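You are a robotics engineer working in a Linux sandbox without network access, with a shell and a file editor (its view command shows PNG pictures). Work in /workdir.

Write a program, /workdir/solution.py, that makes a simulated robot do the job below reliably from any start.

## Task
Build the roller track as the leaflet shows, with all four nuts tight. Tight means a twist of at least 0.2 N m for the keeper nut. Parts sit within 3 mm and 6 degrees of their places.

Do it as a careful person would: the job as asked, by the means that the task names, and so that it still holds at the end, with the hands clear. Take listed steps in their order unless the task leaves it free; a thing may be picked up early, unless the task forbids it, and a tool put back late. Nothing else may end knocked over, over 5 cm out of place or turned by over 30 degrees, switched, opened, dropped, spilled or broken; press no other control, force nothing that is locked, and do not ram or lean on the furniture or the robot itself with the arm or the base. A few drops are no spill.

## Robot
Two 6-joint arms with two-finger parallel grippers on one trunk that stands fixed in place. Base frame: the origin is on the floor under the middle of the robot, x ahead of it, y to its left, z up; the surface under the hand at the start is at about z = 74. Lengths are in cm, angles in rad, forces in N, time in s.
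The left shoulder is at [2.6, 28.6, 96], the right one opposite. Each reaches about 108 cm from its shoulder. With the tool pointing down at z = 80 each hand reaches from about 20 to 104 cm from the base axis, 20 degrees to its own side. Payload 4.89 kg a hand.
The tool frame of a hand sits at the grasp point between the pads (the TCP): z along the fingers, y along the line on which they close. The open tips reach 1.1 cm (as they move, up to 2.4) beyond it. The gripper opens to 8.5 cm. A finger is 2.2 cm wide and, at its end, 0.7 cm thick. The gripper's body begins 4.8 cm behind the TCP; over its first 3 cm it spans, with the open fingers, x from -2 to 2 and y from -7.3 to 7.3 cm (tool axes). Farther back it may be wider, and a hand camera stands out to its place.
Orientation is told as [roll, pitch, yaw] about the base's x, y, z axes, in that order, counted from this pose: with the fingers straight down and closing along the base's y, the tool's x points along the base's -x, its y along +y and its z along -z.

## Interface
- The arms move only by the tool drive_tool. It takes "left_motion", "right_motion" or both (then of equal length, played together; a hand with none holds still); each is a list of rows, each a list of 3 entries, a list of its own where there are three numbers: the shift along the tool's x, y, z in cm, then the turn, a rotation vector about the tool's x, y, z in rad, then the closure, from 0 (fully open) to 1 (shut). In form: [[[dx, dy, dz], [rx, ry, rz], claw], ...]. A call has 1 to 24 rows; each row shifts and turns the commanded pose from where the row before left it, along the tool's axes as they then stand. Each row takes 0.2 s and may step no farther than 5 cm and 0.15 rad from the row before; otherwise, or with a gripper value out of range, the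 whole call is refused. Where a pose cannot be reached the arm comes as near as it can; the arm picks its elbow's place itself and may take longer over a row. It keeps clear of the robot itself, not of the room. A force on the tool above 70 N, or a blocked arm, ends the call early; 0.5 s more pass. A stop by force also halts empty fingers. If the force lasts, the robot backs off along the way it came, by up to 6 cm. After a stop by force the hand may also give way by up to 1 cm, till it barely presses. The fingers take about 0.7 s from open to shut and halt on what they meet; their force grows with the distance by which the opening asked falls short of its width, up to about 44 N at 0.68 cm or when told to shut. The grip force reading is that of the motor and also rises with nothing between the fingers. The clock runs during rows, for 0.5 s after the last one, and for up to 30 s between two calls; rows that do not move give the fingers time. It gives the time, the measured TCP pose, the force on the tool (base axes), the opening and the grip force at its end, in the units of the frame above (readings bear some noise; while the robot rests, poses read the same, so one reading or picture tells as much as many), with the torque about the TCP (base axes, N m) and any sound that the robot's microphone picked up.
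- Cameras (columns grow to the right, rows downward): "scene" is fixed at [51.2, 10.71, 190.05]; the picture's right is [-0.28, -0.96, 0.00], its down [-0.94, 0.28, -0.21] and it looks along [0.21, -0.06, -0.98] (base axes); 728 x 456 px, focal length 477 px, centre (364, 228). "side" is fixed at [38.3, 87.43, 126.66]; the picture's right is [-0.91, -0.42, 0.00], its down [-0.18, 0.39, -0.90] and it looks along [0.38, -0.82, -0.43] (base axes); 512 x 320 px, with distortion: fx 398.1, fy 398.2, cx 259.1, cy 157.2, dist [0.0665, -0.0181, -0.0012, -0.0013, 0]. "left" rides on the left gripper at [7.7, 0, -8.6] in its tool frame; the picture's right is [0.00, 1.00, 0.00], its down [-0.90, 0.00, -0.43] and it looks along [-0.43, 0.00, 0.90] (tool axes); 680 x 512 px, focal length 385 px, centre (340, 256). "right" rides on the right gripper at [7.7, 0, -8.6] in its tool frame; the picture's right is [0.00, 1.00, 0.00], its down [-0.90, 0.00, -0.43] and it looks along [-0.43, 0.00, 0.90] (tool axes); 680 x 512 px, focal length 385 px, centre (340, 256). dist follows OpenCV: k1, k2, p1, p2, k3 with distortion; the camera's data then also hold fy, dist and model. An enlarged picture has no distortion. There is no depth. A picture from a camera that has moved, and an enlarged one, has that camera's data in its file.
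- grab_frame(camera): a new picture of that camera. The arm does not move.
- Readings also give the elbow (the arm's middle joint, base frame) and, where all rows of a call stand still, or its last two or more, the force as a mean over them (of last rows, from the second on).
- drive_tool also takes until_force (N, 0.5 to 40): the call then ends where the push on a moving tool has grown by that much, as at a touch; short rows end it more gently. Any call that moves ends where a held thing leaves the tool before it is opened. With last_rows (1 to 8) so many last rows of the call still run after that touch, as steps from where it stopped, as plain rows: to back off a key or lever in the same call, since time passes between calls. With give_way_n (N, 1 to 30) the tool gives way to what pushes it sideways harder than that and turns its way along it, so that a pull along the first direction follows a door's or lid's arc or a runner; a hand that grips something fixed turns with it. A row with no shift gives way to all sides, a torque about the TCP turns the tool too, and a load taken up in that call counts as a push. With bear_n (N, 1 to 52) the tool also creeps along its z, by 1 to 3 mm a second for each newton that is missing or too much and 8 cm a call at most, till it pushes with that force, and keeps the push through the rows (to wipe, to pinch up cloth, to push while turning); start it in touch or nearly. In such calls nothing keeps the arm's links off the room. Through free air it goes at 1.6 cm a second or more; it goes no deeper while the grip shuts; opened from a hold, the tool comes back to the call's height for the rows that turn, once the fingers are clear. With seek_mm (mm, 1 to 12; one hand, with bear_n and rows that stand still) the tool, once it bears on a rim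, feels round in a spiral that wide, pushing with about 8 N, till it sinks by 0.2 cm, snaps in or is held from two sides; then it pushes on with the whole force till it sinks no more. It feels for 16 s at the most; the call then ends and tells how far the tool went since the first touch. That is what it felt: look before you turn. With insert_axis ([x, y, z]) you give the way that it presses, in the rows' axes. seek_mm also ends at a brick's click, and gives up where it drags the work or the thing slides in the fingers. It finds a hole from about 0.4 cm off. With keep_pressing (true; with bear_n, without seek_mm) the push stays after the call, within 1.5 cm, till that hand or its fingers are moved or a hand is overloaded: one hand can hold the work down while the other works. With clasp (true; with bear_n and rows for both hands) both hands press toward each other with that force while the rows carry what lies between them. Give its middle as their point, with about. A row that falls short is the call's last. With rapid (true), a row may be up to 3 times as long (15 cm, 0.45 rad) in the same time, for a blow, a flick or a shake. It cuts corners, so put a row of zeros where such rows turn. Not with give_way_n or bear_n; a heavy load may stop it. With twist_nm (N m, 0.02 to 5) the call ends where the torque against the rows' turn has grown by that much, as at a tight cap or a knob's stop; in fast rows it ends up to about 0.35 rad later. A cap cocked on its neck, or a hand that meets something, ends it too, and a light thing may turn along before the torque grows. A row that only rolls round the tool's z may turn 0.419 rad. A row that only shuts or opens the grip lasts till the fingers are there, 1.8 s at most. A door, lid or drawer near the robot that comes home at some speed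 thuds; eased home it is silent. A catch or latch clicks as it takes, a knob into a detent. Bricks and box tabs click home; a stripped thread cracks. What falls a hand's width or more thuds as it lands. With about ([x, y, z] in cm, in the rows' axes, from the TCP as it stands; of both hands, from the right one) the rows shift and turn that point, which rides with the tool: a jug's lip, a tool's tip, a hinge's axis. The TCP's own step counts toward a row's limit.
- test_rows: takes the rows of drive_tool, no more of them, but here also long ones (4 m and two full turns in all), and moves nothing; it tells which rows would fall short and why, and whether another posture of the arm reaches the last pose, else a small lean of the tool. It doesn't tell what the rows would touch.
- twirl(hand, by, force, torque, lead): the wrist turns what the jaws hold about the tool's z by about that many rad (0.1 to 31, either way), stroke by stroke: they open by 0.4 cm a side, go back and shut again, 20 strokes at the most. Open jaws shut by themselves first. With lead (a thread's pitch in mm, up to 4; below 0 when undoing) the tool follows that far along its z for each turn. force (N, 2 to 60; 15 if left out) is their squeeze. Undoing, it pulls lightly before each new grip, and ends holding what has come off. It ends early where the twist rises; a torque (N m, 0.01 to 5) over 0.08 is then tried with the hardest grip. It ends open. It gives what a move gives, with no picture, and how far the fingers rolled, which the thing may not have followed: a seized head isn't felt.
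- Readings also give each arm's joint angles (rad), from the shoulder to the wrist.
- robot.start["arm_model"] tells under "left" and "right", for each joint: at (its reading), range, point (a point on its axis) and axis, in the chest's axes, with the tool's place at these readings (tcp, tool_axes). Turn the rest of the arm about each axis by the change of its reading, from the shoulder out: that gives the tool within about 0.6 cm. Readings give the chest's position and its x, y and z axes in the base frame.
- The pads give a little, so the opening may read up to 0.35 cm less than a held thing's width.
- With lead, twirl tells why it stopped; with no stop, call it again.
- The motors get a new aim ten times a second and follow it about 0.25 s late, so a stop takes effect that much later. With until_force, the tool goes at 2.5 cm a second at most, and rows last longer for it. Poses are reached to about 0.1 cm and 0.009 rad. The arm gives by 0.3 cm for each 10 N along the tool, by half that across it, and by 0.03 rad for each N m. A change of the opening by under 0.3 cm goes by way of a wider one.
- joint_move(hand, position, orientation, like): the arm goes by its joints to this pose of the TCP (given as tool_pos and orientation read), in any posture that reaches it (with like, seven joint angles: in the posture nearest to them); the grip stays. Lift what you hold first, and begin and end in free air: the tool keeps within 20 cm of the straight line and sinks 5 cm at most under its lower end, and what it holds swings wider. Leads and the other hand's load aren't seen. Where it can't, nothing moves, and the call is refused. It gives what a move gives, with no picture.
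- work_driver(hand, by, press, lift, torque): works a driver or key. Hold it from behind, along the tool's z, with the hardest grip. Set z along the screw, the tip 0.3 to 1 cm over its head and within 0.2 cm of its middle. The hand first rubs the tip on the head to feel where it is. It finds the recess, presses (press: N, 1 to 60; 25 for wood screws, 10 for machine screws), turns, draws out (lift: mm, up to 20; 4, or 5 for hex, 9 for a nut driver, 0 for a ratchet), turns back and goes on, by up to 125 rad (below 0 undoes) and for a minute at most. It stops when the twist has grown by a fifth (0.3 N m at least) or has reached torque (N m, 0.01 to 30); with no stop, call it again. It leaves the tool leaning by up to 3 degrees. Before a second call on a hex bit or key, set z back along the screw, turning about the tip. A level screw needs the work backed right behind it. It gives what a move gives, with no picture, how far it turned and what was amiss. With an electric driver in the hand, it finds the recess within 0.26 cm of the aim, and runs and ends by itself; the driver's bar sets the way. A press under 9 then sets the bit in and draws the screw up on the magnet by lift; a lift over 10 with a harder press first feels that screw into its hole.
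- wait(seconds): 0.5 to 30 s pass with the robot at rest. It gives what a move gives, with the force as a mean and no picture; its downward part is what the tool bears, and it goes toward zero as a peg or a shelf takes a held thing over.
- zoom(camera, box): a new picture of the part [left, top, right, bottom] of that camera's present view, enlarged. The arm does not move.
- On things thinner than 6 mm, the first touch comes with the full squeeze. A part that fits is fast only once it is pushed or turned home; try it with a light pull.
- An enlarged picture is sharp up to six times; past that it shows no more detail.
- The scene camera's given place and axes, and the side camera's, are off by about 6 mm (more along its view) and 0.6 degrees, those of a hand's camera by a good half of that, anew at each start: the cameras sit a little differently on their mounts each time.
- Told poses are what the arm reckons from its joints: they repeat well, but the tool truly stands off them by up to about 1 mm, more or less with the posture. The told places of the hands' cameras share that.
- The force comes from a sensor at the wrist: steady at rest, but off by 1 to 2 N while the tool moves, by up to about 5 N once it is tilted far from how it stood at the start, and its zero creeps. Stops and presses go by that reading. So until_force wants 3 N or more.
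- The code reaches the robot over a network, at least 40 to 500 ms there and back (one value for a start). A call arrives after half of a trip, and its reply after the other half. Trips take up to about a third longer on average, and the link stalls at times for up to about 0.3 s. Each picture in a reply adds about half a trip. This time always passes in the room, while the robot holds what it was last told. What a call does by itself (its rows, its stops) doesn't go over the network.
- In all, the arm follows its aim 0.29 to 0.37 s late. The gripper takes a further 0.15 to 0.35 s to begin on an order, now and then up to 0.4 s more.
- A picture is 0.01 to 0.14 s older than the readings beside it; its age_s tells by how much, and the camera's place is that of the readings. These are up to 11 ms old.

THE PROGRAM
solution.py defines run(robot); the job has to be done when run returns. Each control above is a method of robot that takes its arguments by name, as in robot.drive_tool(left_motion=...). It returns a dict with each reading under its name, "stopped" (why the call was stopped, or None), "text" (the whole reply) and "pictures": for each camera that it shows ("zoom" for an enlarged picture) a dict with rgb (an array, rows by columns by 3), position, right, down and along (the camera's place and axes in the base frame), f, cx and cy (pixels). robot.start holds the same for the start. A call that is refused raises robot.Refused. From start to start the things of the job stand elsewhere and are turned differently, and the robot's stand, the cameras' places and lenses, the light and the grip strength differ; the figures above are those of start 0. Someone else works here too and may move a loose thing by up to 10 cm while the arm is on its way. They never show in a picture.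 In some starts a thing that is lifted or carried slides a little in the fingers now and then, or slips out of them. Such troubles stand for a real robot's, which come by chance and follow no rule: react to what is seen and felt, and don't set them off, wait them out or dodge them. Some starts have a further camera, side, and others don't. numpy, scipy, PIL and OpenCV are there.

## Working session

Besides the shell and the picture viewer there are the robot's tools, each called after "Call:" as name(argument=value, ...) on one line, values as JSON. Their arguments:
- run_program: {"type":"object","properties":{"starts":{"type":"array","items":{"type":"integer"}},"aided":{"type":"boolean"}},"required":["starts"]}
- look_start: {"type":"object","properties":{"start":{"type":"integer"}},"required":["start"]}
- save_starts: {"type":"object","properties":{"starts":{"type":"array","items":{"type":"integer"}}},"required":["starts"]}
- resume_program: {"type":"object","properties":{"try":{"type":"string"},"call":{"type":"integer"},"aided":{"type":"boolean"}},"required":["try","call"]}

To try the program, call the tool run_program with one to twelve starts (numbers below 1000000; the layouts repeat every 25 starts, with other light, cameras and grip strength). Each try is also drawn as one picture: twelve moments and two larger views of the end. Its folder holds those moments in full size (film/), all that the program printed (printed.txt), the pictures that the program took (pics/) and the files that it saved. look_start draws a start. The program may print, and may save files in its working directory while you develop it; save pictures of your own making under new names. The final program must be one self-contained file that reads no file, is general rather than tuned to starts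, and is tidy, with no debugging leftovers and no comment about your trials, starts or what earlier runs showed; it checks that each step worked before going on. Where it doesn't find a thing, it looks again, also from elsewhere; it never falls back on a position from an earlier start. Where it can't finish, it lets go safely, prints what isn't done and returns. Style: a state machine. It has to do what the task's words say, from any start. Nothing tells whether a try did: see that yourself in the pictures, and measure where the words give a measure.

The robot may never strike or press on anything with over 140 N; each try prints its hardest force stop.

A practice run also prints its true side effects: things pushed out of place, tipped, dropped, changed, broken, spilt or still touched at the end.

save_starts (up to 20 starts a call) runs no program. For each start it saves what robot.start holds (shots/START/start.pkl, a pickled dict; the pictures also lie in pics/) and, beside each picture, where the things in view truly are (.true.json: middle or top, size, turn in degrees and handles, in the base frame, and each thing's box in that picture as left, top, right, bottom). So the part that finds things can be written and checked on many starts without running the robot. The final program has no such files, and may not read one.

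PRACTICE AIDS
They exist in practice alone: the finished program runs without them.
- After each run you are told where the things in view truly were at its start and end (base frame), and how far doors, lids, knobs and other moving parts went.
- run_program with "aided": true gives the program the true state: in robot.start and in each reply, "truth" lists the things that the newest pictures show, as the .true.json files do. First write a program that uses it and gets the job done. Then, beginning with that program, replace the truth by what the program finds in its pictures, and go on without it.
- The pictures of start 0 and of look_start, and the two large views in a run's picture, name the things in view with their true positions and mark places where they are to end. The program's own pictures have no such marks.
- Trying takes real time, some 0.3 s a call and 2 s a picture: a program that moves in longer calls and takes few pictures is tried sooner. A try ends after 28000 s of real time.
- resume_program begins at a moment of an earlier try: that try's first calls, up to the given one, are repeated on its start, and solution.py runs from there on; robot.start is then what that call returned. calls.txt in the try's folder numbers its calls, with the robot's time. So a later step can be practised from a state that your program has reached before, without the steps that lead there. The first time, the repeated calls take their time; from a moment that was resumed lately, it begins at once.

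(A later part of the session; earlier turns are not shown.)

```bash
cd /workdir; cat src/a_geom.py src/b_models.py
```

```text
import collections
import copy
import functools
import itertools
import math
import re

import cv2
import numpy as np

cv2.setNumThreads(1)

# ----------------------------------------------------------------------------------------------
# Geometry. A pose is a 4 x 4 matrix; lengths are in cm.
# ----------------------------------------------------------------------------------------------

X, Y, Z = np.eye(3)


def pose(position=(0, 0, 0), rotation=None):
    T = np.eye(4)
    T[:3, 3] = position
    if rotation is not None:
        T[:3, :3] = rotation
    return T


def rot(vector):
    return cv2.Rodrigues(np.array(vector, float))[0]


def rotvec(R):
    return cv2.Rodrigues(np.array(R[:3, :3], float))[0].ravel()


def swing(a, b):
    """The least rotation that takes the direction a to b."""
    axis = np.cross(a, b)
    return rot((unit(axis) if norm(axis) > 1e-9 else Y) * math.atan2(norm(axis), a @ b))


def turn(vector):
    return pose(rotation=rot(vector))


def inv(T):
    return np.linalg.inv(T)


def apply(T, points):
    """Points moved by a pose, or by each of an array of poses."""
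    shift = T[:3, 3] if T.ndim == 2 else T[:, None, :3, 3]
    return np.asarray(points, float) @ np.swapaxes(T[..., :3, :3], -1, -2) + shift


def shifted(T, vector):
    T = T.copy()
    T[..., :3, 3] += vector
    return T


def norm(v):
    return np.sqrt(np.einsum("...i,...i", v, v))


def unit(v):
    return v / np.maximum(norm(v), 1e-9)[..., None]


def angle_between(A, B):
    """The angle of the turn from one pose to another."""
    return math.acos(np.clip((np.sum(A[:3, :3] * B[:3, :3]) - 1) / 2, -1, 1))


def ticks(half, spacing):
    """Evenly spread values from -half to half, at most so far apart."""
    return np.linspace(-half, half, 1 + math.ceil(2 * half / spacing))


def box(x, y, z):
    """A box between the given (low, high) limits."""
    limits = np.array([x, y, z], float)
    return limits.mean(1), abs(limits[:, 1] - limits[:, 0]) / 2, (False, False, False)


def rod(x, y, z, radius):
    """A cylinder; the coordinate that is given as (low, high) limits is its axis."""
    is_round = tuple(np.isscalar(v) for v in (x, y, z))
    centre, half, _ = box(*[(v - radius, v + radius) if np.isscalar(v) else v for v in (x, y, z)])
    return centre, half, is_round


def circle(centre, half, axis, side, step):
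    """Points, tangents and outward directions of one rim of a cylinder."""
    u, v = np.eye(3)[(axis + 1) % 3], np.eye(3)[(axis + 2) % 3]
    radius = half @ u
    a = np.linspace(0, 2 * np.pi, max(12, int(2 * np.pi * radius / step)), endpoint=False)[:, None]
    out = np.cos(a) * u + np.sin(a) * v
    along = side * np.eye(3)[axis]
    return centre + radius * out + half * along, np.cross(along, out), out, np.tile(along, (len(a), 1))


def segment(a, b, step):
    """Points and tangents along a straight edge, without its very ends."""
    a, b = np.array(a, float), np.array(b, float)
    n = max(2, int(norm(b - a) / step))
    s = (np.arange(n)[:, None] + 1) / (n + 1)
    return a + s * (b - a), np.tile(unit(b - a), (n, 1))


class Shape:
    """A union of boxes and cylinders, with bores; it knows the edges that it shows to an eye."""

    def __init__(self, solids, step=0.2, bores=(), lines=None):
        self.centre, self.half, self.round = (np.array(v) for v in zip(*solids))
        self.is_round = self.round.any(1)
        self.radius = (self.half * self.round).max(1)
        self.step = step
        self.low, self.high = (self.centre - self.half).min(0), (self.centre + self.half).max(0)
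        self.reach = norm(np.maximum(-self.low, self.high))
        self.hulls = []
        edges = []
        for centre, half, is_round in solids:
            rims = self._rims(centre, half, is_round)
            self.hulls.append(np.vstack([rim[0] for rim in rims]) if any(is_round) else
                              centre + half * np.array(list(itertools.product((-1, 1), repeat=3))))
            edges += [self._creases(*rim) for rim in rims]
        if lines is not None:
            edges = [segment(a, b, step) for a, b in lines]
        for bore in bores:
            edges += [rim[:2] for rim in self._rims(*bore)]
        self.points, self.tangents = (np.vstack(v) for v in zip(*edges))
        self.corners = np.vstack(self.hulls)

    def _rims(self, centre, half, is_round):
        if any(is_round):
            return [circle(centre, half, is_round.index(False), side, self.step) for side in (-1, 1)]
        rims = []
        for axis, s, t in itertools.product(range(3), (-1, 1), (-1, 1)):
            e, u, v = np.eye(3)[axis], s * np.eye(3)[(axis + 1) % 3], t * np.eye(3)[(axis + 2) % 3]
            points, tangents = segment(centre + half * (u + v - e), centre + half * (u + v + e), self.step)
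            rims.append((points, tangents, np.tile(u, (len(points), 1)), np.tile(v, (len(points), 1))))
        return rims

    def _creases(self, points, tangents, u, v):
        """Keeps the parts of an edge that are neither buried nor flush with a neighbouring solid."""
        filled = sum((self.distance(points + 0.02 * (s * u + t * v)) < 0).astype(int)
                     for s in (-1, 1) for t in (-1, 1))
        return points[filled % 2 == 1], tangents[filled % 2 == 1]

    def distance(self, points, which=slice(None)):
        """Signed distance of points from the surface."""
        d = points[:, None] - self.centre[which]
        rounded = self.round[which]
        radial = np.sqrt(((d * rounded) ** 2).sum(2)) - self.radius[which]
        q = np.where(rounded, -1e3, abs(d) - self.half[which])
        radial = np.where(self.is_round[which], radial, -1e3)
        outside = np.sqrt((np.maximum(q, 0) ** 2).sum(2) + np.maximum(radial, 0) ** 2)
        return (outside + np.minimum(np.maximum(q.max(2), radial), 0)).min(1)

    def hides(self, eye, points, shrink=0.015):
        """Which of the points lie behind (or in) the shape, seen from the eye."""
        ray = (points - eye).T.copy()[:, None]
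        ray = np.where(abs(ray) < 1e-9, 1e-9, ray)
        start, half, rounded = (v.T.copy()[..., None] for v in (eye - self.centre, self.half - shrink, self.round))
        middle, spread = -start / ray, half / abs(ray)
        enter, leave = (middle - spread).max(0), (middle + spread).min(0)
        k = self.is_round
        if k.any():
            flat, offset = ray * rounded.compress(k, 1), (start * rounded).compress(k, 1)
            qa, qb = (flat ** 2).sum(0), (flat * offset).sum(0)
            disc = qb ** 2 - qa * ((offset ** 2).sum(0) - (self.radius[k, None] - shrink) ** 2)
            root = np.sqrt(np.maximum(disc, 0))
            enter[k] = np.maximum(enter[k], (-qb - root) / qa)
            leave[k] = np.where(disc > 0, np.minimum(leave[k], (-qb + root) / qa), -1)
        return ((enter < leave) & (enter < 1) & (leave > 0)).any(0)

    def edges(self, eye):
        """Points and tangents of the creases and of the cylinders' outlines, hidden ones included."""
        parts = [(self.points, self.tangents)]
        for k in np.flatnonzero(self.is_round):
            axis = 1.0 - self.round[k]
            towards = (eye - self.centre[k]) * self.round[k]
            ratio = self.radius[k] / max(norm(towards), 1e-6)
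            if ratio < 0.9:
                towards = unit(towards)
                across = np.cross(axis, towards) * math.sqrt(1 - ratio ** 2)
                for side in (-1, 1):
                    middle = self.centre[k] + self.radius[k] * (ratio * towards + side * across)
                    half = self.half[k] * axis
                    parts.append(segment(middle - half, middle + half, max(self.step, norm(half) / 12)))
        return (np.vstack(v) for v in zip(*parts))


# ----------------------------------------------------------------------------------------------
# Models. The plate's frame lies on the table, with x along the rollers and y towards the guide pins.
# ----------------------------------------------------------------------------------------------

TABLE_HEIGHT = 74.0
SIDES = (-1, 1)


def walls(x, y, half_x, half_y, thick, z):
    """Four walls round a rectangular hole."""
    return [solid for s in SIDES for solid in (
        box((x + s * half_x, x + s * (half_x + thick)), (y - half_y - thick, y + half_y + thick), z),
        box((x - half_x, x + half_x), (y + s * half_y, y + s * (half_y + thick)), z))]


def plate_solids():
    yield box((-8, 8), (-18.95, 18.95), (0.15, 1))
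    yield from walls(0, -16.2, 2.05, 0.85, 0.49, (1, 2.95))
    for s in SIDES:
        yield box((s * 5.16, s * 7.64), (-13.48, 13.48), (1, 2.78))
        yield rod(s * 3.4, 16.5, (1, 4), 0.9)
        yield rod(s * 3.4, 16.5, (4, 8.08), 0.49)
        for y in (-7.5, 0, 7.5):
            yield from walls(s * 6.4, y, 0.85, 1.35, 0.39, (2.78, 3.75))
        for t in SIDES:
            yield rod(s * 6.4, t * 12, (2.78, 5), 0.9)
            yield rod(s * 6.4, t * 12, (5, 6.82), 0.4)
            yield rod(s * 6.7, t * 17.58, (1, 1.14), 0.71)


def wood_solids():
    """The rollers' rack and the stop's holder."""
    yield from walls(8.35, -27.92, 2.08, 0.88, 0.8, (0, 2))
    for s in SIDES:
        x = (1.5 + s * 2.92, 1.5 + s * 4.1)
        yield box(x, (23.24, 42.64), (0, 0.75))
        yield box((-1.42, 4.42), (32.94 + s * 6.9, 32.94 + s * 8.25), (0, 0.3))
        for y in (-9.3, -5.8, -1.75, 1.75, 5.8, 9.3):
            yield box(x, (32.56 + y, 33.32 + y), (0.75, 1.3))


PLATE = Shape(list(plate_solids()))
WOOD = Shape(list(wood_solids()), 0.3)

# The leaflet's stand, from the middle of its lower edge: a sheet that leans back.
LEAFLET = Shape([box((0.57 * z, 19), (-21, 21), (z - 1, z)) for z in range(1, 27)], 0.7, lines=[
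    ((0, -21, 0.2), (0, 21, 0.2)), ((15, -21, 26.3), (15, 21, 26.3)),
    *[((0, s * 21, 0.2), (15, s * 21, 26.3)) for s in SIDES]])

# The table's top, and the room's walls and door frame, which hem it in: (low, high) in x and y.
TABLE_TOP = np.array([(-25.5, -66.5), (44, 66.5)])
ROOM = np.array([[(44.5, -200), (200, 200)], [(-200, -200), (200, -69.5)], [(-200, -200), (-49, -58)]])


class Kind:
    """A kind of part. Its frame has the plate's axes when it is in place.

    half: half its size; axis: the axis that it is round about; flips: axes of half turns that leave
    it alike; ups: what may point up when it lies loose; seats: its places; entry: how far it slides home;
    pinches: axes that the fingers may close along; depths: how far their tips may reach past its middle;
    offsets: where along its length they may take it."""

    def __init__(self, name, shape, half, axis, flips, ups, seats, entry, pinches, depths, offsets=(0,)):
        self.name, self.shape, self.half, self.axis = name, shape, np.array(half), axis
        self.flips = [np.eye(4)] + [turn(np.pi * flip) for flip in flips]
        self.rests = [pose(abs(up) @ self.half * Z, swing(up, Z)) for up in ups]
        self.seats = [pose(seat) for seat in seats]
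        self.entry, self.pinches, self.depths, self.offsets = entry, pinches, depths, offsets
        self.is_long = max(half) > 5
        lattice = np.array(list(itertools.product(*[ticks(h, 0.32) for h in half])))
        depth = shape.distance(lattice)
        self.skin = np.random.default_rng(0).permutation(lattice[(depth < 0.08) & (depth > -0.25)])[:1500]

    def is_upright_round(self, T):
        return self.axis is not None and abs(T[2, self.axis]) > 0.7

    def yaws(self, rest):
        """Turns about the vertical that make the part look different."""
        if self.is_upright_round(rest):
            return np.zeros(1)
        span = np.pi if self.apart(rest, turn(np.pi * Z) @ rest)[1] < 0.01 else 2 * np.pi
        step = np.clip(0.5 / (abs(rest[:2, :3]) @ self.half).max(), 0.05, 0.27)
        return np.linspace(0, span, round(span / step), endpoint=False)

    def likenesses(self, T):
        """Poses that look the same as T; a round part that lies keeps its y axis about level."""
        if self.axis is None:
            return T @ np.array(self.flips)
        axis, spins = np.eye(3)[self.axis], np.arange(0, 360, 15)
        if not self.is_upright_round(T):
            T = T @ turn(math.atan2(-T[2, 1], T[2, :3] @ np.cross(axis, Y)) * axis)
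            spins = np.r_[-30:31:6, 150:211:6]
        return T @ np.array([turn(a * axis) @ flip for a in np.radians(spins) for flip in self.flips])

    def nearest(self, goal, T):
        """The likeness of the goal that is turned least from T."""
        goals = [goal @ flip for flip in self.flips]
        if self.axis is not None:
            goals = [pose(G[:3, 3], swing(T[:3, self.axis], G[:3, self.axis]) @ T[:3, :3]) for G in goals]
        return min(goals, key=lambda G: angle_between(G, T))

    def apart(self, A, B):
        """Distance and angle between two poses, likeness allowed for."""
        return norm(A[:3, 3] - B[:3, 3]), angle_between(self.nearest(A, B), B)


def block_shape():
    """A brass block with a slot along x; the slot has a faceted bottom and a flared mouth."""
    half = [(0.3, 0.02), (0.54, 0.27), (0.54, 0.87), (0.7, 1.085), (1.28, 1.085), (1.28, -1.08)]
    profile = half + [(-y, z) for y, z in half[::-1]]
    lines = [((-0.785, *p), (0.785, *p)) for p in profile]
    lines += [((s * 0.785, *p), (s * 0.785, *q)) for s in SIDES for p, q in zip(profile, np.roll(profile, 1, 0))]
    cheeks = [box((-0.785, 0.785), (s * y, s * 1.28), (0, z)) for s in SIDES for y, z in half[2:4]]
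    return Shape([box((-0.785, 0.785), (-1.28, 1.28), (-1.08, 0.02)), *cheeks], 0.1, lines=lines)


def bar_shape():
    """A flat bar with a hole at each end. Its long edges count for little, as they look alike all along."""
    shape = Shape([box((-1.09, 1.09), (-13.49, 13.49), (-0.5, 0.47))], 0.07,
                  [rod(x, y, (-0.5, 0.47), 0.47) for x, y, _ in BAR_HOLES])
    keep = (abs(shape.tangents[:, 1]) < 1) | (np.arange(len(shape.points)) % 10 == 0)
    shape.points, shape.tangents = shape.points[keep], shape.tangents[keep]
    return shape


BAR_HOLES = np.array([(0, s * 12, 0) for s in SIDES])
BLOCK = Kind("bearing block", block_shape(),
             half=(0.8, 1.3, 1.1), axis=None, flips=[Z], ups=[Z, X, Y, -Z],
             seats=[(s * 6.4, y, 3.9) for s in SIDES for y in (-7.5, 0, 7.5)], entry=1.0,
             pinches=[X, Y], depths=np.arange(-0.75, 0.9, 0.15))
ROLLER = Kind("track roller",
              Shape([rod((-4.92, 4.92), 0, 0, 1.9), *[rod((s * 4.9, s * 7.17), 0, 0, 0.5) for s in SIDES]], 0.12),
              half=(7.2, 1.9, 1.9), axis=0, flips=[Z], ups=[Z],
              seats=[(0, y, 4.38) for y in (-7.5, 0, 7.5)], entry=1.15,
              pinches=[Y], depths=(0.25, 0.5, 0.8, 1.2), offsets=range(-4, 5))
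BAR = Kind("keeper bar", bar_shape(),
           half=(1.1, 13.5, 0.5), axis=None, flips=[X, Y, Z], ups=[Z],
           seats=[(s * 6.4, 0, 5.5) for s in SIDES], entry=2.0,
           pinches=[X, Z], depths=np.arange(-0.1, 0.4, 0.12), offsets=(-6, -4, -2, 0, 2, 3, 4, 5, 6))
TOPPLING_BAR = pose(1.25 * Z, rot(1.0 * Y))  # a bar that stood on edge falls flat when it is let go like this
NUT = Kind("keeper nut", Shape([rod(0, 0, (-0.33, 0.76), 1.25), rod(0, 0, (-0.75, -0.33), 0.8)], 0.08,
                               [rod(0, 0, (-0.75, 0.76), 0.43)]),
           half=(1.3, 1.3, 0.75), axis=2, flips=[], ups=[Z, X, -Z],
           seats=[(s * 6.4, t * 12, 6.75) for s in SIDES for t in SIDES], entry=1.0,
           pinches=[Y, Z], depths=np.arange(-0.3, 0.5, 0.15), offsets=(-0.5, 0, 0.5))
GUIDE = Kind("guide roller", Shape([rod(0, 0, (-1.95, 1.95), 1.4)], 0.1, [rod(0, 0, (-1.95, 1.95), 0.53)]),
             half=(1.4, 1.4, 2.0), axis=2, flips=[X], ups=[Z, X],
             seats=[(s * 3.4, 16.5, 6.0) for s in SIDES], entry=4.2,
             pinches=[Y, Z], depths=(-0.9, -0.5, -0.1, 0.3, 0.7))
STOP = Kind("length stop", Shape([box((-1.95, 1.95), (-0.775, 0.775), (-3.68, 3.7))], 0.15),
            half=(2.0, 0.8, 3.75), axis=None, flips=[X, Y, Z], ups=[Z, Y, X],
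            seats=[(0, -16.2, 4.75)], entry=2.0,
            pinches=[X, Y], depths=(-2.2, -1.5, -0.8, -0.3, 0, 0.3, 0.6), offsets=(-2, 0, 2))
KINDS = (BLOCK, ROLLER, BAR, NUT, GUIDE, STOP)  # in the leaflet's order

# The hand, in the tool's frame.
FULL_OPENING = 8.5
DOWN = np.diag([-1.0, 1.0, -1.0])
MOUNT = pose((7.69, 0, -8.6), rot(-0.444 * Y) @ rot(np.pi / 2 * Z))

# The edges of the open fingers that the hand's camera sees best.
FINGER_EDGES = Shape([box((-0.1, 0.1), (-0.1, 0.1), (20, 20.1))], 0.1, lines=[
    (np.multiply(a, (1, s, 1)), np.multiply(b, (1, s, 1))) for s in SIDES for a, b in (
        ((1.1, 4.4, 0.6), (1.1, 4.4, -2.5)), ((1.1, 4.915, 0.6), (1.1, 4.915, -2.5)),
        ((1.1, 4.35, 0.79), (1.1, 4.9, 0.79)), ((1.1, 4.35, -2.605), (1.1, 4.9, -2.605)),
        ((0.6, 4.27, 1.165), (-0.7, 4.27, 1.165)), ((-1.11, 4.27, 0.5), (-1.11, 4.27, -2.3)))])


def finger_tip(opening):
    """How far the finger tips reach beyond the TCP."""
    return math.sqrt(5.7 ** 2 - (opening / 2 - 0.53) ** 2) - 3.26


def hand_solids(opening, sweep=0.0):
    """The fingers, which may sweep outward by so much, and the body."""
    w, tip = opening / 2, finger_tip(opening)
    for s in SIDES:
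        yield box((-1.1, 1.1), (s * w, s * (w + sweep + 0.7)), (tip - 3.8, tip))
        yield box((-0.85, 0.85), (s * (w + sweep + 0.7), s * (w + sweep + 1.45)), (tip - 3.8, tip - 0.75))
        yield box((-1.4, 1.4), (s * w, s * (w + sweep + 3.3)), (tip - 6, tip - 3.8))
    yield box((-2, 2), (-7.3, 7.3), (-10.3, -4.9))
    yield box((-3.8, 3.8), (-3.8, 3.8), (-20, -10.3))
    yield box((-5.5, -3.1), (-1.6, 1.6), (-12.5, -8.6))


@functools.lru_cache(None)
def hand_shape(opening):
    return Shape(list(hand_solids(opening)), 5)


@functools.lru_cache(None)
def hand_points(opening, sweep=0.0):
    """Points on the undersides and flanks of the hand and of its camera."""
    points = []
    for centre, half, _ in [*hand_solids(opening, sweep), box((6.3, 10), (-1.4, 1.4), (-12, -8.5))]:
        coarse = 1.4 if centre[2] > -12 else 2.6
        fine = 0.5 if half[1] < 0.7 else coarse
        underside = itertools.product(ticks(half[0], fine), ticks(half[1], fine), half[2:])
        flanks = [p for p in itertools.product(*[ticks(h, coarse) for h in half]) if (np.abs(p) == half)[:2].any()]
        points += [centre + p for p in {*underside, *flanks}]
    return np.array(points)
```

```bash
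cd /workdir; cat src/c_sight.py src/d_find.py
```

```text
# ----------------------------------------------------------------------------------------------
# Pictures, and fitting the edges of a shape to them.
# ----------------------------------------------------------------------------------------------

def sample(image, pixels):
    """Bilinear values of an image at an array of (column, row) places."""
    flat = pixels.reshape(-1, 2).astype(np.float32)
    padded = np.vstack([flat, np.zeros((512 - len(flat) % 512, 2), np.float32)]).reshape(-1, 512, 2)
    values = cv2.remap(image, padded, None, cv2.INTER_LINEAR, borderMode=cv2.BORDER_REPLICATE)
    return values.reshape(-1, *image.shape[2:])[:len(flat)].reshape(*pixels.shape[:-1], *image.shape[2:])


class Sight:
    """One picture, with the pose of its camera and the bodies that may stand in the way."""

    def __init__(self, picture, camera, blockers=(), arm=None):
        self.rgb = np.ascontiguousarray(picture["rgb"], np.uint8)
        self.size = np.array(self.rgb.shape[1::-1])
        self.f = picture["f"]
        self.centre = np.array([picture["cx"], picture["cy"]]) - 0.5
        self.camera = camera
        self.blockers = list(blockers)
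        self.arm = arm
        self.tool = arm.tool if arm else None
        self.colours = None

    @property
    def eye(self):
        return self.camera[:3, 3]

    def bare(self):
        """The same picture, with nothing taken to stand in the way."""
        twin = copy.copy(self)
        twin.blockers = []
        return twin

    def project(self, points):
        local = (points - self.eye) @ self.camera[:3, :3]
        return self.centre + self.f * local[..., :2] / np.maximum(local[..., 2:], 0.5)

    def scale(self, point):
        """Pixels per cm at a point."""
        return self.f / max((point - self.eye) @ self.camera[:3, 2], 3.0)

    def onto(self, pixels, height):
        """Where the rays through the pixels meet a level plane."""
        rays = np.concatenate([(pixels - self.centre) / self.f, np.ones(pixels.shape[:-1] + (1,))], -1)
        rays = rays @ self.camera[:3, :3].T
        return self.eye + rays * (height - self.eye[2]) / np.minimum(rays[..., 2:], -1e-3)

    def frames(self, pixels, margin=3):
        inside = (pixels > margin) & (pixels < self.size - 1 - margin)
        return inside[..., 0] & inside[..., 1]

    def sees(self, points, others=()):
        """Which points are in the picture with neither a blocker nor one of the others before them."""
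        seen = self.frames(self.project(points))
        rays = unit(points - self.eye)
        for shape, T in [*self.blockers, *others]:
            towards = T[:3, 3] - self.eye
            near = seen & (towards @ towards - (rays @ towards) ** 2 < (shape.reach + 0.1) ** 2)
            if near.any():
                seen[near] = ~shape.hides(-towards @ T[:3, :3], (points[near] - T[:3, 3]) @ T[:3, :3], -0.04)
        return seen

    def cover(self, bodies, grow=0):
        """A mask of the pixels that show one of the bodies, or lie that close to one."""
        mask = np.zeros(self.rgb.shape[:2], np.uint8)
        for shape, T in bodies:
            for hull in shape.hulls:
                points = apply(T, hull)
                if ((points - self.eye) @ self.camera[:3, 2]).min() > 0.5:
                    cv2.fillConvexPoly(mask, cv2.convexHull(np.round(self.project(points)).astype(np.int32)), 1)
        return cv2.dilate(mask, np.ones((2 * grow + 1,) * 2))

    def outline(self, shape, T, others=(), limit=900):
        """Visible edge points of a shape (base frame), their pixels and their normals in the picture."""
        eye = apply(inv(T), self.eye)
        points, tangents = shape.edges(eye)
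        keep = np.flatnonzero(self.frames(self.project(apply(T, points))))
        keep = keep[::1 + len(keep) // (2 * limit)]
        keep = keep[~shape.hides(eye, points[keep])]
        points, tangents = apply(T, points[keep]), tangents[keep] @ T[:3, :3].T
        keep = self.sees(points, others) & (norm(np.cross(tangents, unit(points - self.eye))) > 0.2)
        points, tangents = points[keep], tangents[keep]
        pixels = self.project(points)
        along = unit(self.project(points + 0.01 * tangents) - pixels)
        return points, pixels, along[:, ::-1] * (-1, 1)

    @functools.lru_cache(7)
    def tone(self, level):
        """The picture's logarithm, halved in size so many times."""
        if level:
            return cv2.pyrDown(self.tone(level - 1))
        return cv2.GaussianBlur(cv2.LUT(self.rgb, np.log(np.arange(30, 286, dtype=np.float32))), (0, 0), 0.6)

    @functools.lru_cache(3)
    def tensor(self, level):
        """The products xx, xy and yy of the tone's slopes, summed over the colours."""
        gx, gy = (cv2.Sobel(self.tone(level), -1, *d, scale=1 / 8) for d in ((1, 0), (0, 1)))
        return cv2.merge([cv2.transform(a * b, np.ones((1, 3))) for a, b in ((gx, gx), (gx, gy), (gy, gy))])

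    def steps(self, pixels, normals, reach):
        """The three clearest steps of tone along each normal: their offsets and weights.

        A step counts only as far as it lasts, so seams and scratches are passed over."""
        level = max(0, math.ceil(math.log2(reach / 7)))
        n = math.ceil(2 * reach / 2 ** level) + 1
        s = np.arange(-n - 5, n + 6) * 0.5
        line = pixels[:, None] / 2 ** level + s[:, None] * normals[:, None]
        aside = 1.3 * normals[:, None, ::-1] * (-1, 1)
        profile = sum(sample(self.tone(level), line + k * aside) for k in (-1, 0, 1)) / 3
        narrow = profile[:, 6:-4] - profile[:, 4:-6]
        slope = norm(narrow)
        lasting = ((profile[:, 10:] - profile[:, :-10]) * unit(narrow)).sum(2)
        before, here, after = slope[:, :-2], slope[:, 1:-1], slope[:, 2:]
        height = np.minimum(3 * here, lasting[:, 1:-1]) * (here >= before) * (here > after)
        offset = s[6:-6] + 0.25 * np.clip((before - after) / np.minimum(before - 2 * here + after, -1e-9), -2, 2)
        best = np.argsort(-height, 1)[:, :3]
        weight = np.clip((np.take_along_axis(height, best, 1) - 0.05) / 0.25, 0, 1)
        return np.take_along_axis(offset, best, 1) * 2 ** level, weight

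    def edginess(self, pixels, normals, level):
        """How well the picture shows an edge with that normal at each pixel, from -1 to 1."""
        xx, xy, yy = np.moveaxis(sample(self.tensor(level), pixels / 2 ** level), -1, 0)
        nx, ny = normals.T.astype(np.float32)
        across = np.maximum(xx * nx * nx + 2 * xy * nx * ny + yy * ny * ny, 0)
        lead = np.sqrt(across) - np.sqrt(np.maximum(xx + yy - across, 0))
        return lead / (abs(lead) + 0.06)

    def leverage(self, points, normals, frame):
        """Pixels that each edge point moves along its normal per small shift and turn in a frame."""
        local = (points - self.eye) @ self.camera[:3, :3]
        depth = local[:, 2:]
        slope = np.hstack([normals, -(normals * local[:, :2]).sum(1, keepdims=True) / depth]) * self.f / depth
        slope = slope @ self.camera[:3, :3].T @ frame[:3, :3]
        return np.hstack([slope, np.cross(apply(inv(frame), points), slope)])


def twist(step):
    return pose(step[:3], rot(step[3:]))


def settle(leverage, offsets, weights, reach, stiffness, strayed):
    """The step that best brings edge points onto steps of tone, held back by a prior."""
    step = np.zeros(leverage.shape[1])
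    rows = np.arange(len(offsets))
    for width in (0.7, 0.5, 0.35, 0.25, 0.2, 0.2):
        miss = (offsets - (leverage @ step)[:, None]) / np.maximum(width * reach, 0.6)[:, None]
        trust = weights / (1 + miss ** 2) ** 2
        choice = trust.argmax(1)
        weighted = leverage.T * (trust[rows, choice] / np.maximum(0.3 * reach, 1) ** 2)
        step = np.linalg.solve(weighted @ leverage + np.diag(stiffness),
                               weighted @ offsets[rows, choice] - stiffness * strayed)
    return step


def fit(shape, T, sights, freedom, slack, axes=None, others=()):
    """Moves a shape from the pose T till its edges match the pictures.

    freedom: how far it may plausibly shift along and turn about the given axes; slack: cm it may be off."""
    frame = pose(T[:3, 3], axes)
    start = inv(frame) @ T
    strayed = np.zeros(6)
    for share in (1, 0.5, 0.25, 0.12):
        terms = []
        for sight in sights:
            points, pixels, normals = sight.outline(shape, T, others)
            if len(points) > 8:
                reach = max(2.0, share * slack * sight.scale(points.mean(0)))
                terms.append((sight.leverage(points, normals, frame), *sight.steps(pixels, normals, reach),
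                              np.full(len(points), reach)))
        if not terms:
            break
        strayed += settle(*map(np.concatenate, zip(*terms)), 1 / np.array(freedom) ** 2, strayed)
        T = frame @ twist(strayed) @ start
    return T


def support(shape, T, sights, others=(), within=0.05):
    """The share of a shape's visible edge points that lie on a step of tone."""
    met = [np.zeros(3)]
    for sight in sights:
        points, pixels, normals = sight.outline(shape, T, others)
        if len(points) > 8:
            reach = max(1.2, within * sight.scale(points.mean(0)))
            offsets, weights = sight.steps(pixels, normals, reach + 1)
            met.append((np.minimum(2 * weights, 1) * (abs(offsets) < reach)).max(1))
    return float(np.concatenate(met).mean())


def lock_on(shape, T, sights, shifts, others=()):
    """Of the given shifts of a shape, the one under which its edges show best, with its score."""
    scores, count = np.zeros(len(shifts)), 1
    for sight in sights:
        points, _, normals = sight.outline(shape, T, others, limit=150)
        if len(points) > 8:
            spacing = np.sort(norm(shifts - shifts[0]))[1] * sight.scale(points.mean(0))
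            level = int(np.clip(round(math.log2(spacing / 1.5)), 0, 4))
            scores += sight.edginess(sight.project(points + shifts[:, None]), normals, level).sum(1)
            count += len(points)
    return scores.max() / count, shifted(T, shifts[scores.argmax()])


def grid(reach, spacing, u=X, v=Y):
    """Shifts on a square grid in the plane of u and v."""
    s = np.arange(-round(reach / spacing), round(reach / spacing) + 1) * spacing
    return (s[:, None, None] * u + s[None, :, None] * v).reshape(-1, 3)


# ----------------------------------------------------------------------------------------------
# Finding things by colour and outline.
# ----------------------------------------------------------------------------------------------

def best(tries):
    """Of tuples that begin with a score, the one with the highest."""
    return max(tries, key=lambda entry: entry[0])


def ramp(value, low, high):
    return np.clip((value - low) / (high - low), 0, 1)


def raw_tints(sight):
    r, g, b = cv2.split(np.log(cv2.GaussianBlur(sight.rgb.astype(np.float32), (0, 0), 1.0) + 8))
    return np.stack([r - b, g - (r + b) / 2, (r + g + b) / 3])


def table_tint(sight):
    """The tint of the table top, which is the bluest thing in view."""
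    few = raw_tints(sight)[:, ::6, ::6].reshape(3, -1)
    few = few[:, few[2] > np.percentile(few[2], 25)]
    return np.median(few[:, few[0] < np.percentile(few[0], 3) + 0.12], 1)


def tints(sight):
    """Warmth, greenness and brightness of each pixel, as log ratios to the table top."""
    return raw_tints(sight) - (sight.arm.tint if sight.arm else table_tint(sight))[:, None, None]


def guess_plate(sight):
    """The likeliest place of a grey slab of the plate's size amid table top: (score, pose)."""
    warm, _, bright = tints(sight)
    bare = ramp(warm, 0.25, 0.12) * ramp(bright, -1.0, -0.7)
    grey = ramp(warm, 0.12, 0.25) * ramp(warm, 1.0, 0.8) * ramp(bright, 0.3, 0.0)
    shifts = grid(125, 1.0).reshape(251, 251, 3)
    tries = []
    for yaw in np.radians(np.arange(-90, 90, 4)):
        places = shifts @ rot(yaw * Z).T + (TABLE_HEIGHT + 1) * Z
        pixels = sight.project(places)
        inside, outside = (sample(m, pixels) * sight.frames(pixels) for m in (grey, bare))
        border = (cv2.blur(outside, (47, 25)) * 47 * 25 - cv2.blur(outside, (41, 19)) * 41 * 19) / 396
        scores = cv2.blur(inside - outside, (37, 15)) * border
        k = np.unravel_index(scores.argmax(), scores.shape)
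        tries.append((scores[k], pose(places[k] - Z, rot(yaw * Z))))
    return best(tries)


def match_plate(sight, guess, slack):
    """The plate's pose near a guess, from its edges, and the share of them that show."""
    tries = [lock_on(PLATE, guess @ turn(a * Z), [sight], grid(slack, 0.4)) for a in np.arange(-3, 4) * 0.02]
    T = fit(PLATE, best(tries)[1], [sight], (1, 1, 0.3, 1e-3, 1e-3, 0.05), 0.6)
    return T, support(PLATE, T, [sight], within=0.12)


def find_leaflet(sights, plate):
    """The pose of the leaflet's stand behind the plate: white just inside its border, and not outside."""
    middle = np.array([7.5, 0, 13.2])
    inner, outer = (middle + (LEAFLET.points - middle) * k for k in (0.95, 1.06))
    shifts = np.array([(x, y, 0) for x in np.arange(8, 28, 0.7) for y in np.arange(-20, 20, 0.7)]) @ plate[:3, :3].T
    turned = [plate @ turn(yaw * Z) for yaw in np.radians(np.arange(-24, 25, 3))]
    sights = [sight for sight in sights if sight.frames(sight.project(apply(plate, middle + 15 * X + grid(15, 5)))).any()]
    scores = np.zeros((len(turned), len(shifts)))
    for sight in sights:
        warm, _, bright = tints(sight)
        white = ramp(warm, 0.2, 0.35) * ramp(bright, 0.0, 0.3)
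        for row, T in zip(scores, turned):
            a, b = (sight.project(apply(T, border[::3]) + shifts[:, None]) for border in (inner, outer))
            row += ((sample(white, a) - sample(white, b)) * sight.frames(a) * sight.frames(b)).sum(1)
    i, j = np.unravel_index(scores.argmax(), scores.shape)
    return fit(LEAFLET, shifted(turned[i], shifts[j]), sights, (1, 1, 1e-3, 1e-4, 1e-4, 0.05), 0.8)


def find_fingers(sight):
    """The camera's place on its hand, roughly, from where the open fingers show."""
    right, down, along = sight.camera[:3, :3].T
    tries = [lock_on(FINGER_EDGES, shifted(sight.tool, depth * along), [sight.bare()], grid(0.9, 0.08, right, down))
             for depth in np.arange(-1.2, 1.3, 0.15)]
    return inv(best(tries)[1]) @ sight.camera


def calibrate(sights, plate, others):
    """Fits the plate's pose and the cameras' places on the hands to all the pictures at once.

    Each picture's hand may stand a little off its reading. Returns the plate's pose."""
    arms = sorted({sight.arm for sight in sights}, key=lambda arm: arm.side)
    spread = np.r_[1, 1, 0.5, 2e-4, 2e-4, 0.03, np.tile([0.5] * 3 + [0.01] * 3, len(arms)),
                   np.tile([0.04] * 3 + [6e-4] * 3, len(sights))]
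    state = np.zeros(len(spread))
    mounts = {arm: arm.mount for arm in arms}
    plate = pose(plate[:3, 3], swing(plate[:3, 2], Z) @ plate[:3, :3])
    for slack in (0.5, 0.3, 0.2, 0.1, 0.06, None):
        T = plate @ twist(state[:6])
        terms = []
        for k, sight in enumerate(sights):
            mount, stand = (slice(6 * i + 6, 6 * i + 12) for i in (arms.index(sight.arm), len(arms) + k))
            sight.arm.mount = twist(state[mount]) @ mounts[sight.arm]
            tool = sight.tool @ twist(state[stand])
            sight.camera = tool @ sight.arm.mount
            if slack is None:
                continue
            fingers = sight.bare().outline(FINGER_EDGES, tool)
            for is_plate, (points, pixels, normals) in enumerate((fingers, sight.outline(PLATE, T, others, 400))):
                if len(points) > 20:
                    leverage = np.zeros((len(points), len(state)))
                    leverage[:, mount] = -sight.leverage(points, normals, tool)
                    leverage[:, stand] = is_plate * leverage[:, mount]
                    leverage[:, :6] = is_plate * sight.leverage(points, normals, T)
                    reach = max(2.0, slack * (1 if is_plate else 0.4) * sight.scale(points.mean(0)))
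                    terms.append((leverage, *sight.steps(pixels, normals, reach), np.full(len(points), reach)))
        if terms:
            state += settle(*map(np.concatenate, zip(*terms)), 1 / spread ** 2, state)
    return T
```

```bash
cd /workdir; cat src/e_arm.py src/f_world.py
```

```text
# ----------------------------------------------------------------------------------------------
# The arms.
# ----------------------------------------------------------------------------------------------

UPPER_ARM, FOREARM, WRIST_ASIDE, WRIST_AHEAD, WRIST_TO_TCP = 42.5, 39.2, 13.4, 10.0, 24.2
LONGEST_SPAN, SHORTEST_SPAN, MOST_ROLL = 81.45, 28.0, 2.95
ARM_RADIUS = 6.3
ARM_GAP = 21.0  # the least distance between the middle lines of the two arms
TOUCH = 5.0  # N


def heading(T):
    """The tool's yaw, and the rotation vector that tilts it from upright."""
    tilt = swing(-Z, T[:3, 2])
    level = tilt.T @ T[:3, :3] @ DOWN
    return math.atan2(level[1, 0], level[0, 0]), rotvec(tilt)


def line(A, B, step=4.0, extra_turns=0, via=()):
    """Poses from A (left out) to B, by way of some places, each within a row's limits of the one before."""
    (yaw_a, tilt_a), (yaw_b, tilt_b) = heading(A), heading(B)
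    spin = (yaw_b - yaw_a + np.pi) % (2 * np.pi) - np.pi + 2 * np.pi * extra_turns
    places = np.array([A[:3, 3], *via, B[:3, 3]])
    gone = np.r_[0, np.cumsum(norm(np.diff(places, axis=0)) + 1e-9)]
    count = max(1, math.ceil(max(gone[-1] / step, math.hypot(1.1 * spin, norm(tilt_b - tilt_a)) / 0.135)))
    return [pose([np.interp(s * gone[-1], gone, values) for values in places.T],
                 rot(tilt_a + s * (tilt_b - tilt_a)) @ rot((yaw_a + s * spin) * Z) @ DOWN)
            for s in np.arange(1, count + 1) / count]


class Arm:
    """One arm: its reach, its commanded pose, and the true place of the camera on its hand."""

    def __init__(self, robot, readings, side):
        self.robot, self.readings, self.side = robot, readings, side
        self.outward = 1 if side == "left" else -1
        self.base = np.add(readings["chest position"], readings["arm_model"][side]["point"][0])
        self.mount = MOUNT
        self.tint = None
        self.aim = self.tool
        self.claw = 0.0
        self.home = None
        self.keep_off = np.zeros((0, 3))  # points along the other arm, where it rests
        self.troubles = []  # tool poses at which something went wrong

    def reading(self, name):
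        return np.array(self.readings[f"{self.side}_{name}"], float)

    @property
    def tool(self):
        roll, pitch, yaw = self.reading("orientation")
        return pose(self.reading("tool_pos"), rot(yaw * Z) @ rot(pitch * Y) @ rot(roll * X) @ DOWN)

    @property
    def opening(self):
        return float(self.reading("opening"))

    def posture(self, T):
        """For an array of tool poses: the reach to spare, the wrist's roll, and points along the arm."""
        along = T[:, :3, 2]
        wrist = T[:, :3, 3] - WRIST_TO_TCP * along - self.base
        pan = np.arctan2(wrist[:, 1], wrist[:, 0])
        pan += self.outward * np.arcsin(WRIST_ASIDE / np.maximum(norm(wrist[:, :2]), WRIST_ASIDE))
        ahead = np.stack([np.cos(pan), np.sin(pan), 0 * pan], 1)
        aside = np.cross(Z, ahead)
        link = unit(np.cross(along, aside))
        inner = wrist - WRIST_AHEAD * link
        outer = inner + self.outward * WRIST_ASIDE * aside
        span = norm(outer)
        rise = np.arctan2(outer[:, 2], (outer * ahead).sum(1)) + np.arccos(
            np.clip((UPPER_ARM ** 2 + span ** 2 - FOREARM ** 2) / (2 * UPPER_ARM * span), -1, 1))
        elbow = UPPER_ARM * (np.cos(rise)[:, None] * ahead + np.sin(rise)[:, None] * Z)
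        roll = np.arctan2((np.cross(T[:, :3, 0], link) * along).sum(1), -(link * T[:, :3, 0]).sum(1))
        joints = np.stack([wrist, inner, *[outer + s * (elbow - outer) for s in np.linspace(0, 1, 6)]], 1)
        return np.minimum(LONGEST_SPAN - span, span - SHORTEST_SPAN), roll, joints + self.base

    def reaches(self, T, spare=0.0):
        left, roll, _ = self.posture(T)
        return (left >= spare) & (abs(roll) < MOST_ROLL)

    def distrust(self, T):
        """A cost for each of an array of poses, for being like those that gave trouble; twice bars them."""
        gaps = [T - trouble for trouble in self.troubles]
        likeness = sum((np.exp(-norm(gap[..., :3, 3] / 2) ** 2 - 4 * (gap[..., :3, :3] ** 2).sum((-1, -2)))
                        for gap in gaps), np.zeros(T.shape[:-2]))
        return np.where(likeness > 1.5, np.inf, 2 * likeness)

    def within_reach(self, T):
        """An array of poses, with those that are too far drawn in towards the arm's base."""
        inward = unit((self.base - T[:, :3, 3]) * (1, 1, 0))
        for _ in range(3):
            far = norm(self.base - T[:, :3, 3]) > 65
            T = shifted(T, inward * (far * np.maximum(-self.posture(T)[0], 0))[:, None])
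        return T

    def take_in(self, reply, disturbed):
        """Notes a reply. Rows add up in the robot, so the aim is kept here and eased towards the readings."""
        before = self.tool
        self.readings.update(reply)
        miss = inv(self.aim) @ self.tool
        if disturbed or reply["stopped"] or norm(miss[:3, 3]) > 0.6 or angle_between(self.aim, self.tool) > 0.05:
            self.aim = self.tool
        else:
            share = 0.25 + 0.6 * ramp(norm((self.tool - before)[:3, 3]), 5, 35)
            self.aim = self.aim @ twist(np.r_[share * miss[:3, 3], 0.25 * rotvec(miss)])

    def drive(self, poses, **options):
        """Drives through the poses; tells whether it got to the end."""
        for first in range(0, len(poses), 24):
            rows = []
            for T in poses[first:first + 24]:
                step, self.aim = inv(self.aim) @ T, T
                rows.append([step[:3, 3].tolist(), rotvec(step).tolist(), self.claw])
            self.take_in(self.robot.drive_tool(**{self.side + "_motion": rows}, **options), "bear_n" in options)
            if self.readings["stopped"] or norm(self.tool[:3, 3] - T[:3, 3]) > 1.5:
                return False
        return True

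    def go(self, T, step=2.0, **options):
        return self.drive(line(self.aim, T, step), **options)

    def shift(self, vector, step=2.0, **options):
        return self.go(shifted(self.aim, vector), step, **options)

    def home_in(self, T, tolerance, point=(0, 0, 0)):
        """Corrects the aim till the readings put the tool, and a point that rides on it, at a pose."""
        points = np.array([(0, 0, 2), point])
        for gain in (0.8, 0.6, 0.5):
            if norm((apply(T, points) - apply(self.tool, points)) * (1, 1, 0.3)).max() < tolerance:
                break
            miss = inv(self.tool) @ T
            self.go(self.aim @ twist(gain * np.r_[miss[:3, 3], rotvec(miss)]), 1.0, until_force=TOUCH)

    def aim_fingers(self, opening):
        self.claw = float(np.clip(1 - opening / FULL_OPENING, 0, 1))

    def set_fingers(self, opening):
        self.aim_fingers(opening)
        self.drive([self.aim])

    def look(self):
        picture = self.robot.grab_frame(camera=self.side)["pictures"][self.side]
        return Sight(picture, self.tool @ self.mount, [(hand_shape(round(self.opening, 1)), self.tool)], self)


# ----------------------------------------------------------------------------------------------
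# What is where, and how to move a hand among it.
# ----------------------------------------------------------------------------------------------

class Part:
    def __init__(self, kind, T):
        self.kind, self.pose = kind, T
        self.seat = None  # the seat that it is done with
        self.stud = None  # the seat of a nut that is on its stud, but isn't known to be tight
        self.shifts = 0  # how often it has been moved without getting to a seat

    @property
    def place(self):
        return self.pose[:3, 3]

    @property
    def body(self):
        return self.kind.shape, self.pose


class Relief:
    """The heights of things on the table, as maps in which they are grown sideways by several margins."""

    CELL, STEP = 0.1, 0.01
    CORNER = np.array([-32, -72])
    SIZE = np.array([780, 1440])
    MARGINS = (0.15, 0.4, 0.9)
    BALL = ARM_RADIUS * unit(np.array([v for v in itertools.product((-1, 0, 1), (-1, 0, 1), (-1, 0)) if any(v)], float))

    def __init__(self, plate, bodies):
        self.back = inv(plate)
        hulls = [apply(self.back @ T, hull) for shape, T in bodies for hull in shape.hulls]
        self.maps = np.zeros((len(self.MARGINS), *self.SIZE), np.int16)
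        for hull in sorted(hulls, key=lambda h: h[:, 2].max()):
            outline = cv2.convexHull(np.round((hull[:, :2] - self.CORNER) / self.CELL)[:, ::-1].astype(np.int32))
            top = round(hull[:, 2].max() / self.STEP)
            for heights, margin in zip(self.maps, self.MARGINS):
                cv2.fillConvexPoly(heights, outline, top)
                cv2.polylines(heights, [outline], True, top, round(2 * margin / self.CELL))

    def headroom(self, points, margins=slice(None)):
        """How far points are above the relief."""
        points = points @ self.back[:3, :3].T + self.back[:3, 3]
        cells = np.clip(np.round((points[..., :2] - self.CORNER) / self.CELL), 0, self.SIZE - 1).astype(int)
        return points[..., 2] - self.STEP * self.maps[margins, cells[..., 0], cells[..., 1]]

    def is_on_table(self, points):
        flat = apply(self.back, points)[:, :2]
        return ((flat > TABLE_TOP[0]) & (flat < TABLE_TOP[1])).all()

    def wall_gap(self, points):
        """For each set of points, how near it comes to the room's walls."""
        flat = (points @ self.back[:2, :3].T + self.back[:2, 3])[..., None, :]
        return norm(flat - np.clip(flat, ROOM[:, 0], ROOM[:, 1])).min((-1, -2))

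    def grade(self, points, above=0.07):
        """For each set of points, how many of the margins it keeps, all the way up from there."""
        return (self.headroom(points) > above).all(-1).sum(0) * (self.wall_gap(points) > 0.5)

    def lay(self, kind, T):
        """Where a part comes to lie if it is lowered from a pose; a long one may end up leaning."""
        length = unit(T[:3, kind.half.argmax()] * (1, 1, 0))
        offsets = kind.skin @ T[:3, :3].T
        along = offsets @ length
        narrowed = offsets * (0.5, 0.5, 1) + 0.45 * along[:, None] * length
        slopes = np.linspace(-0.4, 0.4, 41) if kind.is_long else np.zeros(1)
        falls = (self.headroom(T[:3, 3] + narrowed, 0) + slopes[:, None] * along).min(1)
        k = (falls - 0.5 * abs(slopes)).argmax()
        return pose(T[:3, 3] - falls[k] * Z, rot(np.cross(length, Z) * math.atan(slopes[k])) @ T[:3, :3])

    def has_room(self, arm, T, margin=1.3):
        """At which of an array of tool poses the arm's links are clear of things, walls and the other arm."""
        joints = arm.posture(T)[2]
        skin = (joints[:, :, None] + self.BALL).reshape(len(T), -1, 3)
        return ((self.headroom(skin, 0) > 0).all(1) & (self.wall_gap(joints) > ARM_RADIUS + margin)
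                & (norm(joints[:, :, None] - arm.keep_off) > ARM_GAP + margin).all((1, 2)))

    def grade_arm(self, arm, T, points):
        """The grade of the hand's points at an array of poses, but nought where the arm has no room."""
        return self.grade(apply(T, points)) * self.has_room(arm, T)


class World:
    def __init__(self):
        self.plate = None
        self.leaflet = None
        self.parts = []

    def fixtures(self):
        return [(PLATE, self.plate), (WOOD, self.plate), (LEAFLET, self.leaflet)]

    def bodies(self, without=()):
        return self.fixtures() + [part.body for part in self.parts if part not in without]

    def relief(self, without=()):
        return Relief(self.plate, self.bodies(without))

    def height(self, points):
        return points[..., 2] - self.plate[2, 3]

    def loose(self, kind=None):
        return [part for part in self.parts if part.seat is None and kind in (None, part.kind)]

    def seat_pose(self, kind, seat):
        return self.plate @ kind.seats[seat]

    def free_seats(self, kind):
        return [k for k in range(len(kind.seats)) if not any(p.kind is kind and p.seat == k for p in self.parts)]

    def missing(self, kind):
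        return len(kind.seats) - sum(part.kind is kind for part in self.parts)

    def is_locked(self, part):
        """Whether a part that is in place is screwed on, or has a later one on it."""
        later = [other for other in self.parts if KINDS.index(other.kind) > KINDS.index(part.kind)]
        return part.kind is NUT or any((other.seat, other.stud) != (None, None) and self.are_near(part, other, 0.4)
                                       for other in later)

    @staticmethod
    def are_near(a, b, gap):
        return a.kind.shape.distance(apply(inv(a.pose) @ b.pose, b.kind.skin)).min() < gap


CRUISE = 9.8  # the least height over the table of anything that travels


def round_the_track(world, start, end):
    """Places by which the way between two poses leads round the rollers rather than over them."""
    a, b = apply(inv(world.plate), [start[:3, 3], end[:3, 3]])
    corners = [(x, s * 17, max(a[2], b[2])) for x in (-11, 7) for s in SIDES]

    def cost(via):
        path = np.concatenate([np.linspace(p, q, 60) for p, q in zip([a, *via], [*via, b])])
        return norm(np.diff(path, axis=0)) @ (1 + 15 * (abs(path[1:, :2]) < (8, 13)).all(1))

    ways = [via for count in range(3) for via in itertools.permutations(corners, count)]
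    return [apply(world.plate, corner) for corner in min(ways, key=cost)]


def route(world, arm, goal, load=None):
    """Poses that take the hand up and across to above the goal without touching anything, or None.

    load: points of what the hand holds, in its frame. A small thing is kept from where it could fall in."""
    points = hand_points(round(max(arm.opening, FULL_OPENING * (1 - arm.claw)), 1))
    if load is not None:
        points = np.vstack([points, load])
    relief = world.relief()
    ends = np.array([arm.aim, goal])
    lifts = np.maximum(CRUISE - world.height(apply(ends, points)).min(1), 0)
    start, end = arm.within_reach(shifted(ends, lifts[:, None] * Z))
    rise = [*line(arm.aim, start, 2.5), start] if lifts[0] > 0.3 else []
    start = start if rise else arm.aim
    ways = [(aside, up, ()) for aside, up in ((0, 0), (0, 1.5), (4, 1), (8, 2), (14, 3), (22, 5), (8, 12), (30, 12))]
    if load is not None and np.ptp(load, axis=0).max() < 10 and not world.free_seats(ROLLER):
        ways.insert(0, (0, 0, round_the_track(world, start, end)))
    for aside, up, via in ways:
        detour = up * Z - aside * world.plate[:3, 0]
        for extra_turns in (0, 1, -1):
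            across = line(start, shifted(start, detour)) if up else []
            across += line(shifted(start, detour), shifted(end, detour), 4.2, extra_turns, via)
            across += line(shifted(end, detour), end) if up else []
            across = arm.within_reach(np.array([start, *across]))
            spare, roll, _ = arm.posture(across)
            if abs(np.diff(roll)).max() < 1 and spare.min() > min(spare[0], 0) - 0.1:
                between = np.array([T for A, B in zip(across, across[1:]) for T in line(A, B, 1.5)])
                is_clear = (relief.grade(apply(between, points), 0.5) >= 2) & relief.has_room(arm, between, 0.4)
                if is_clear[is_clear[:4].argmax():].all():  # it may begin a little too near to something
                    return [*rise, *across[1:], end]
    return None


def choose_homes(world, arms):
    """Gives each arm a resting place as far out to its side as the room allows."""
    relief = world.relief()
    for arm in arms:
        turns = [rot(arm.outward * angle * Z) for angle in np.radians(np.arange(40, -25, -5))]
        homes = np.array([pose(arm.base + R @ (38, 0, 14), R @ DOWN) for R in turns])
        is_free = relief.grade(apply(homes, hand_points(FULL_OPENING) * (1.5, 1.5, 1))) > 2
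        arm.home = homes[(is_free & relief.has_room(arm, homes, 6.0)).argmax()]
    for arm, other in zip(arms, arms[::-1]):
        arm.keep_off = np.vstack([other.posture(other.home[None])[2][0], apply(other.home, [(0, 0, 0), (0, 0, -12)])])


def viewpoints(world, arms, target, distance, direction):
    """Hands and tool poses whose camera looks at the target about along a direction, the best first."""
    relief = world.relief()
    turns = np.array([turn(yaw * Z) @ turn(-tilt * Y) @ pose(rotation=DOWN)
                      for yaw in np.radians(np.arange(0, 360, 15)) for tilt in np.radians((-12, 0, 10, 20, 30, 42))])
    options = []
    for rank, arm in enumerate(arms):
        rays = (turns @ arm.mount)[:, :3, :3] @ unit(np.array([0, -0.1, 1]))
        T = shifted(turns, target - distance * rays - (turns @ arm.mount)[:, :3, 3])
        spare, roll, _ = arm.posture(T)
        is_free = relief.grade(apply(T, hand_points(FULL_OPENING)), 2.5) > 2
        good = (spare > 0) & (abs(roll) < 2.6) & is_free & relief.has_room(arm, T, 4.0)
        cost = 4 * norm(rays - unit(direction)) + 0.3 * abs(roll - arm.posture(arm.aim[None])[1]) + 1.2 * rank
        options += [(cost[k], arm, T[k]) for k in np.flatnonzero(good)]
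    return [option[1:] for option in sorted(options, key=lambda option: option[0])]
```

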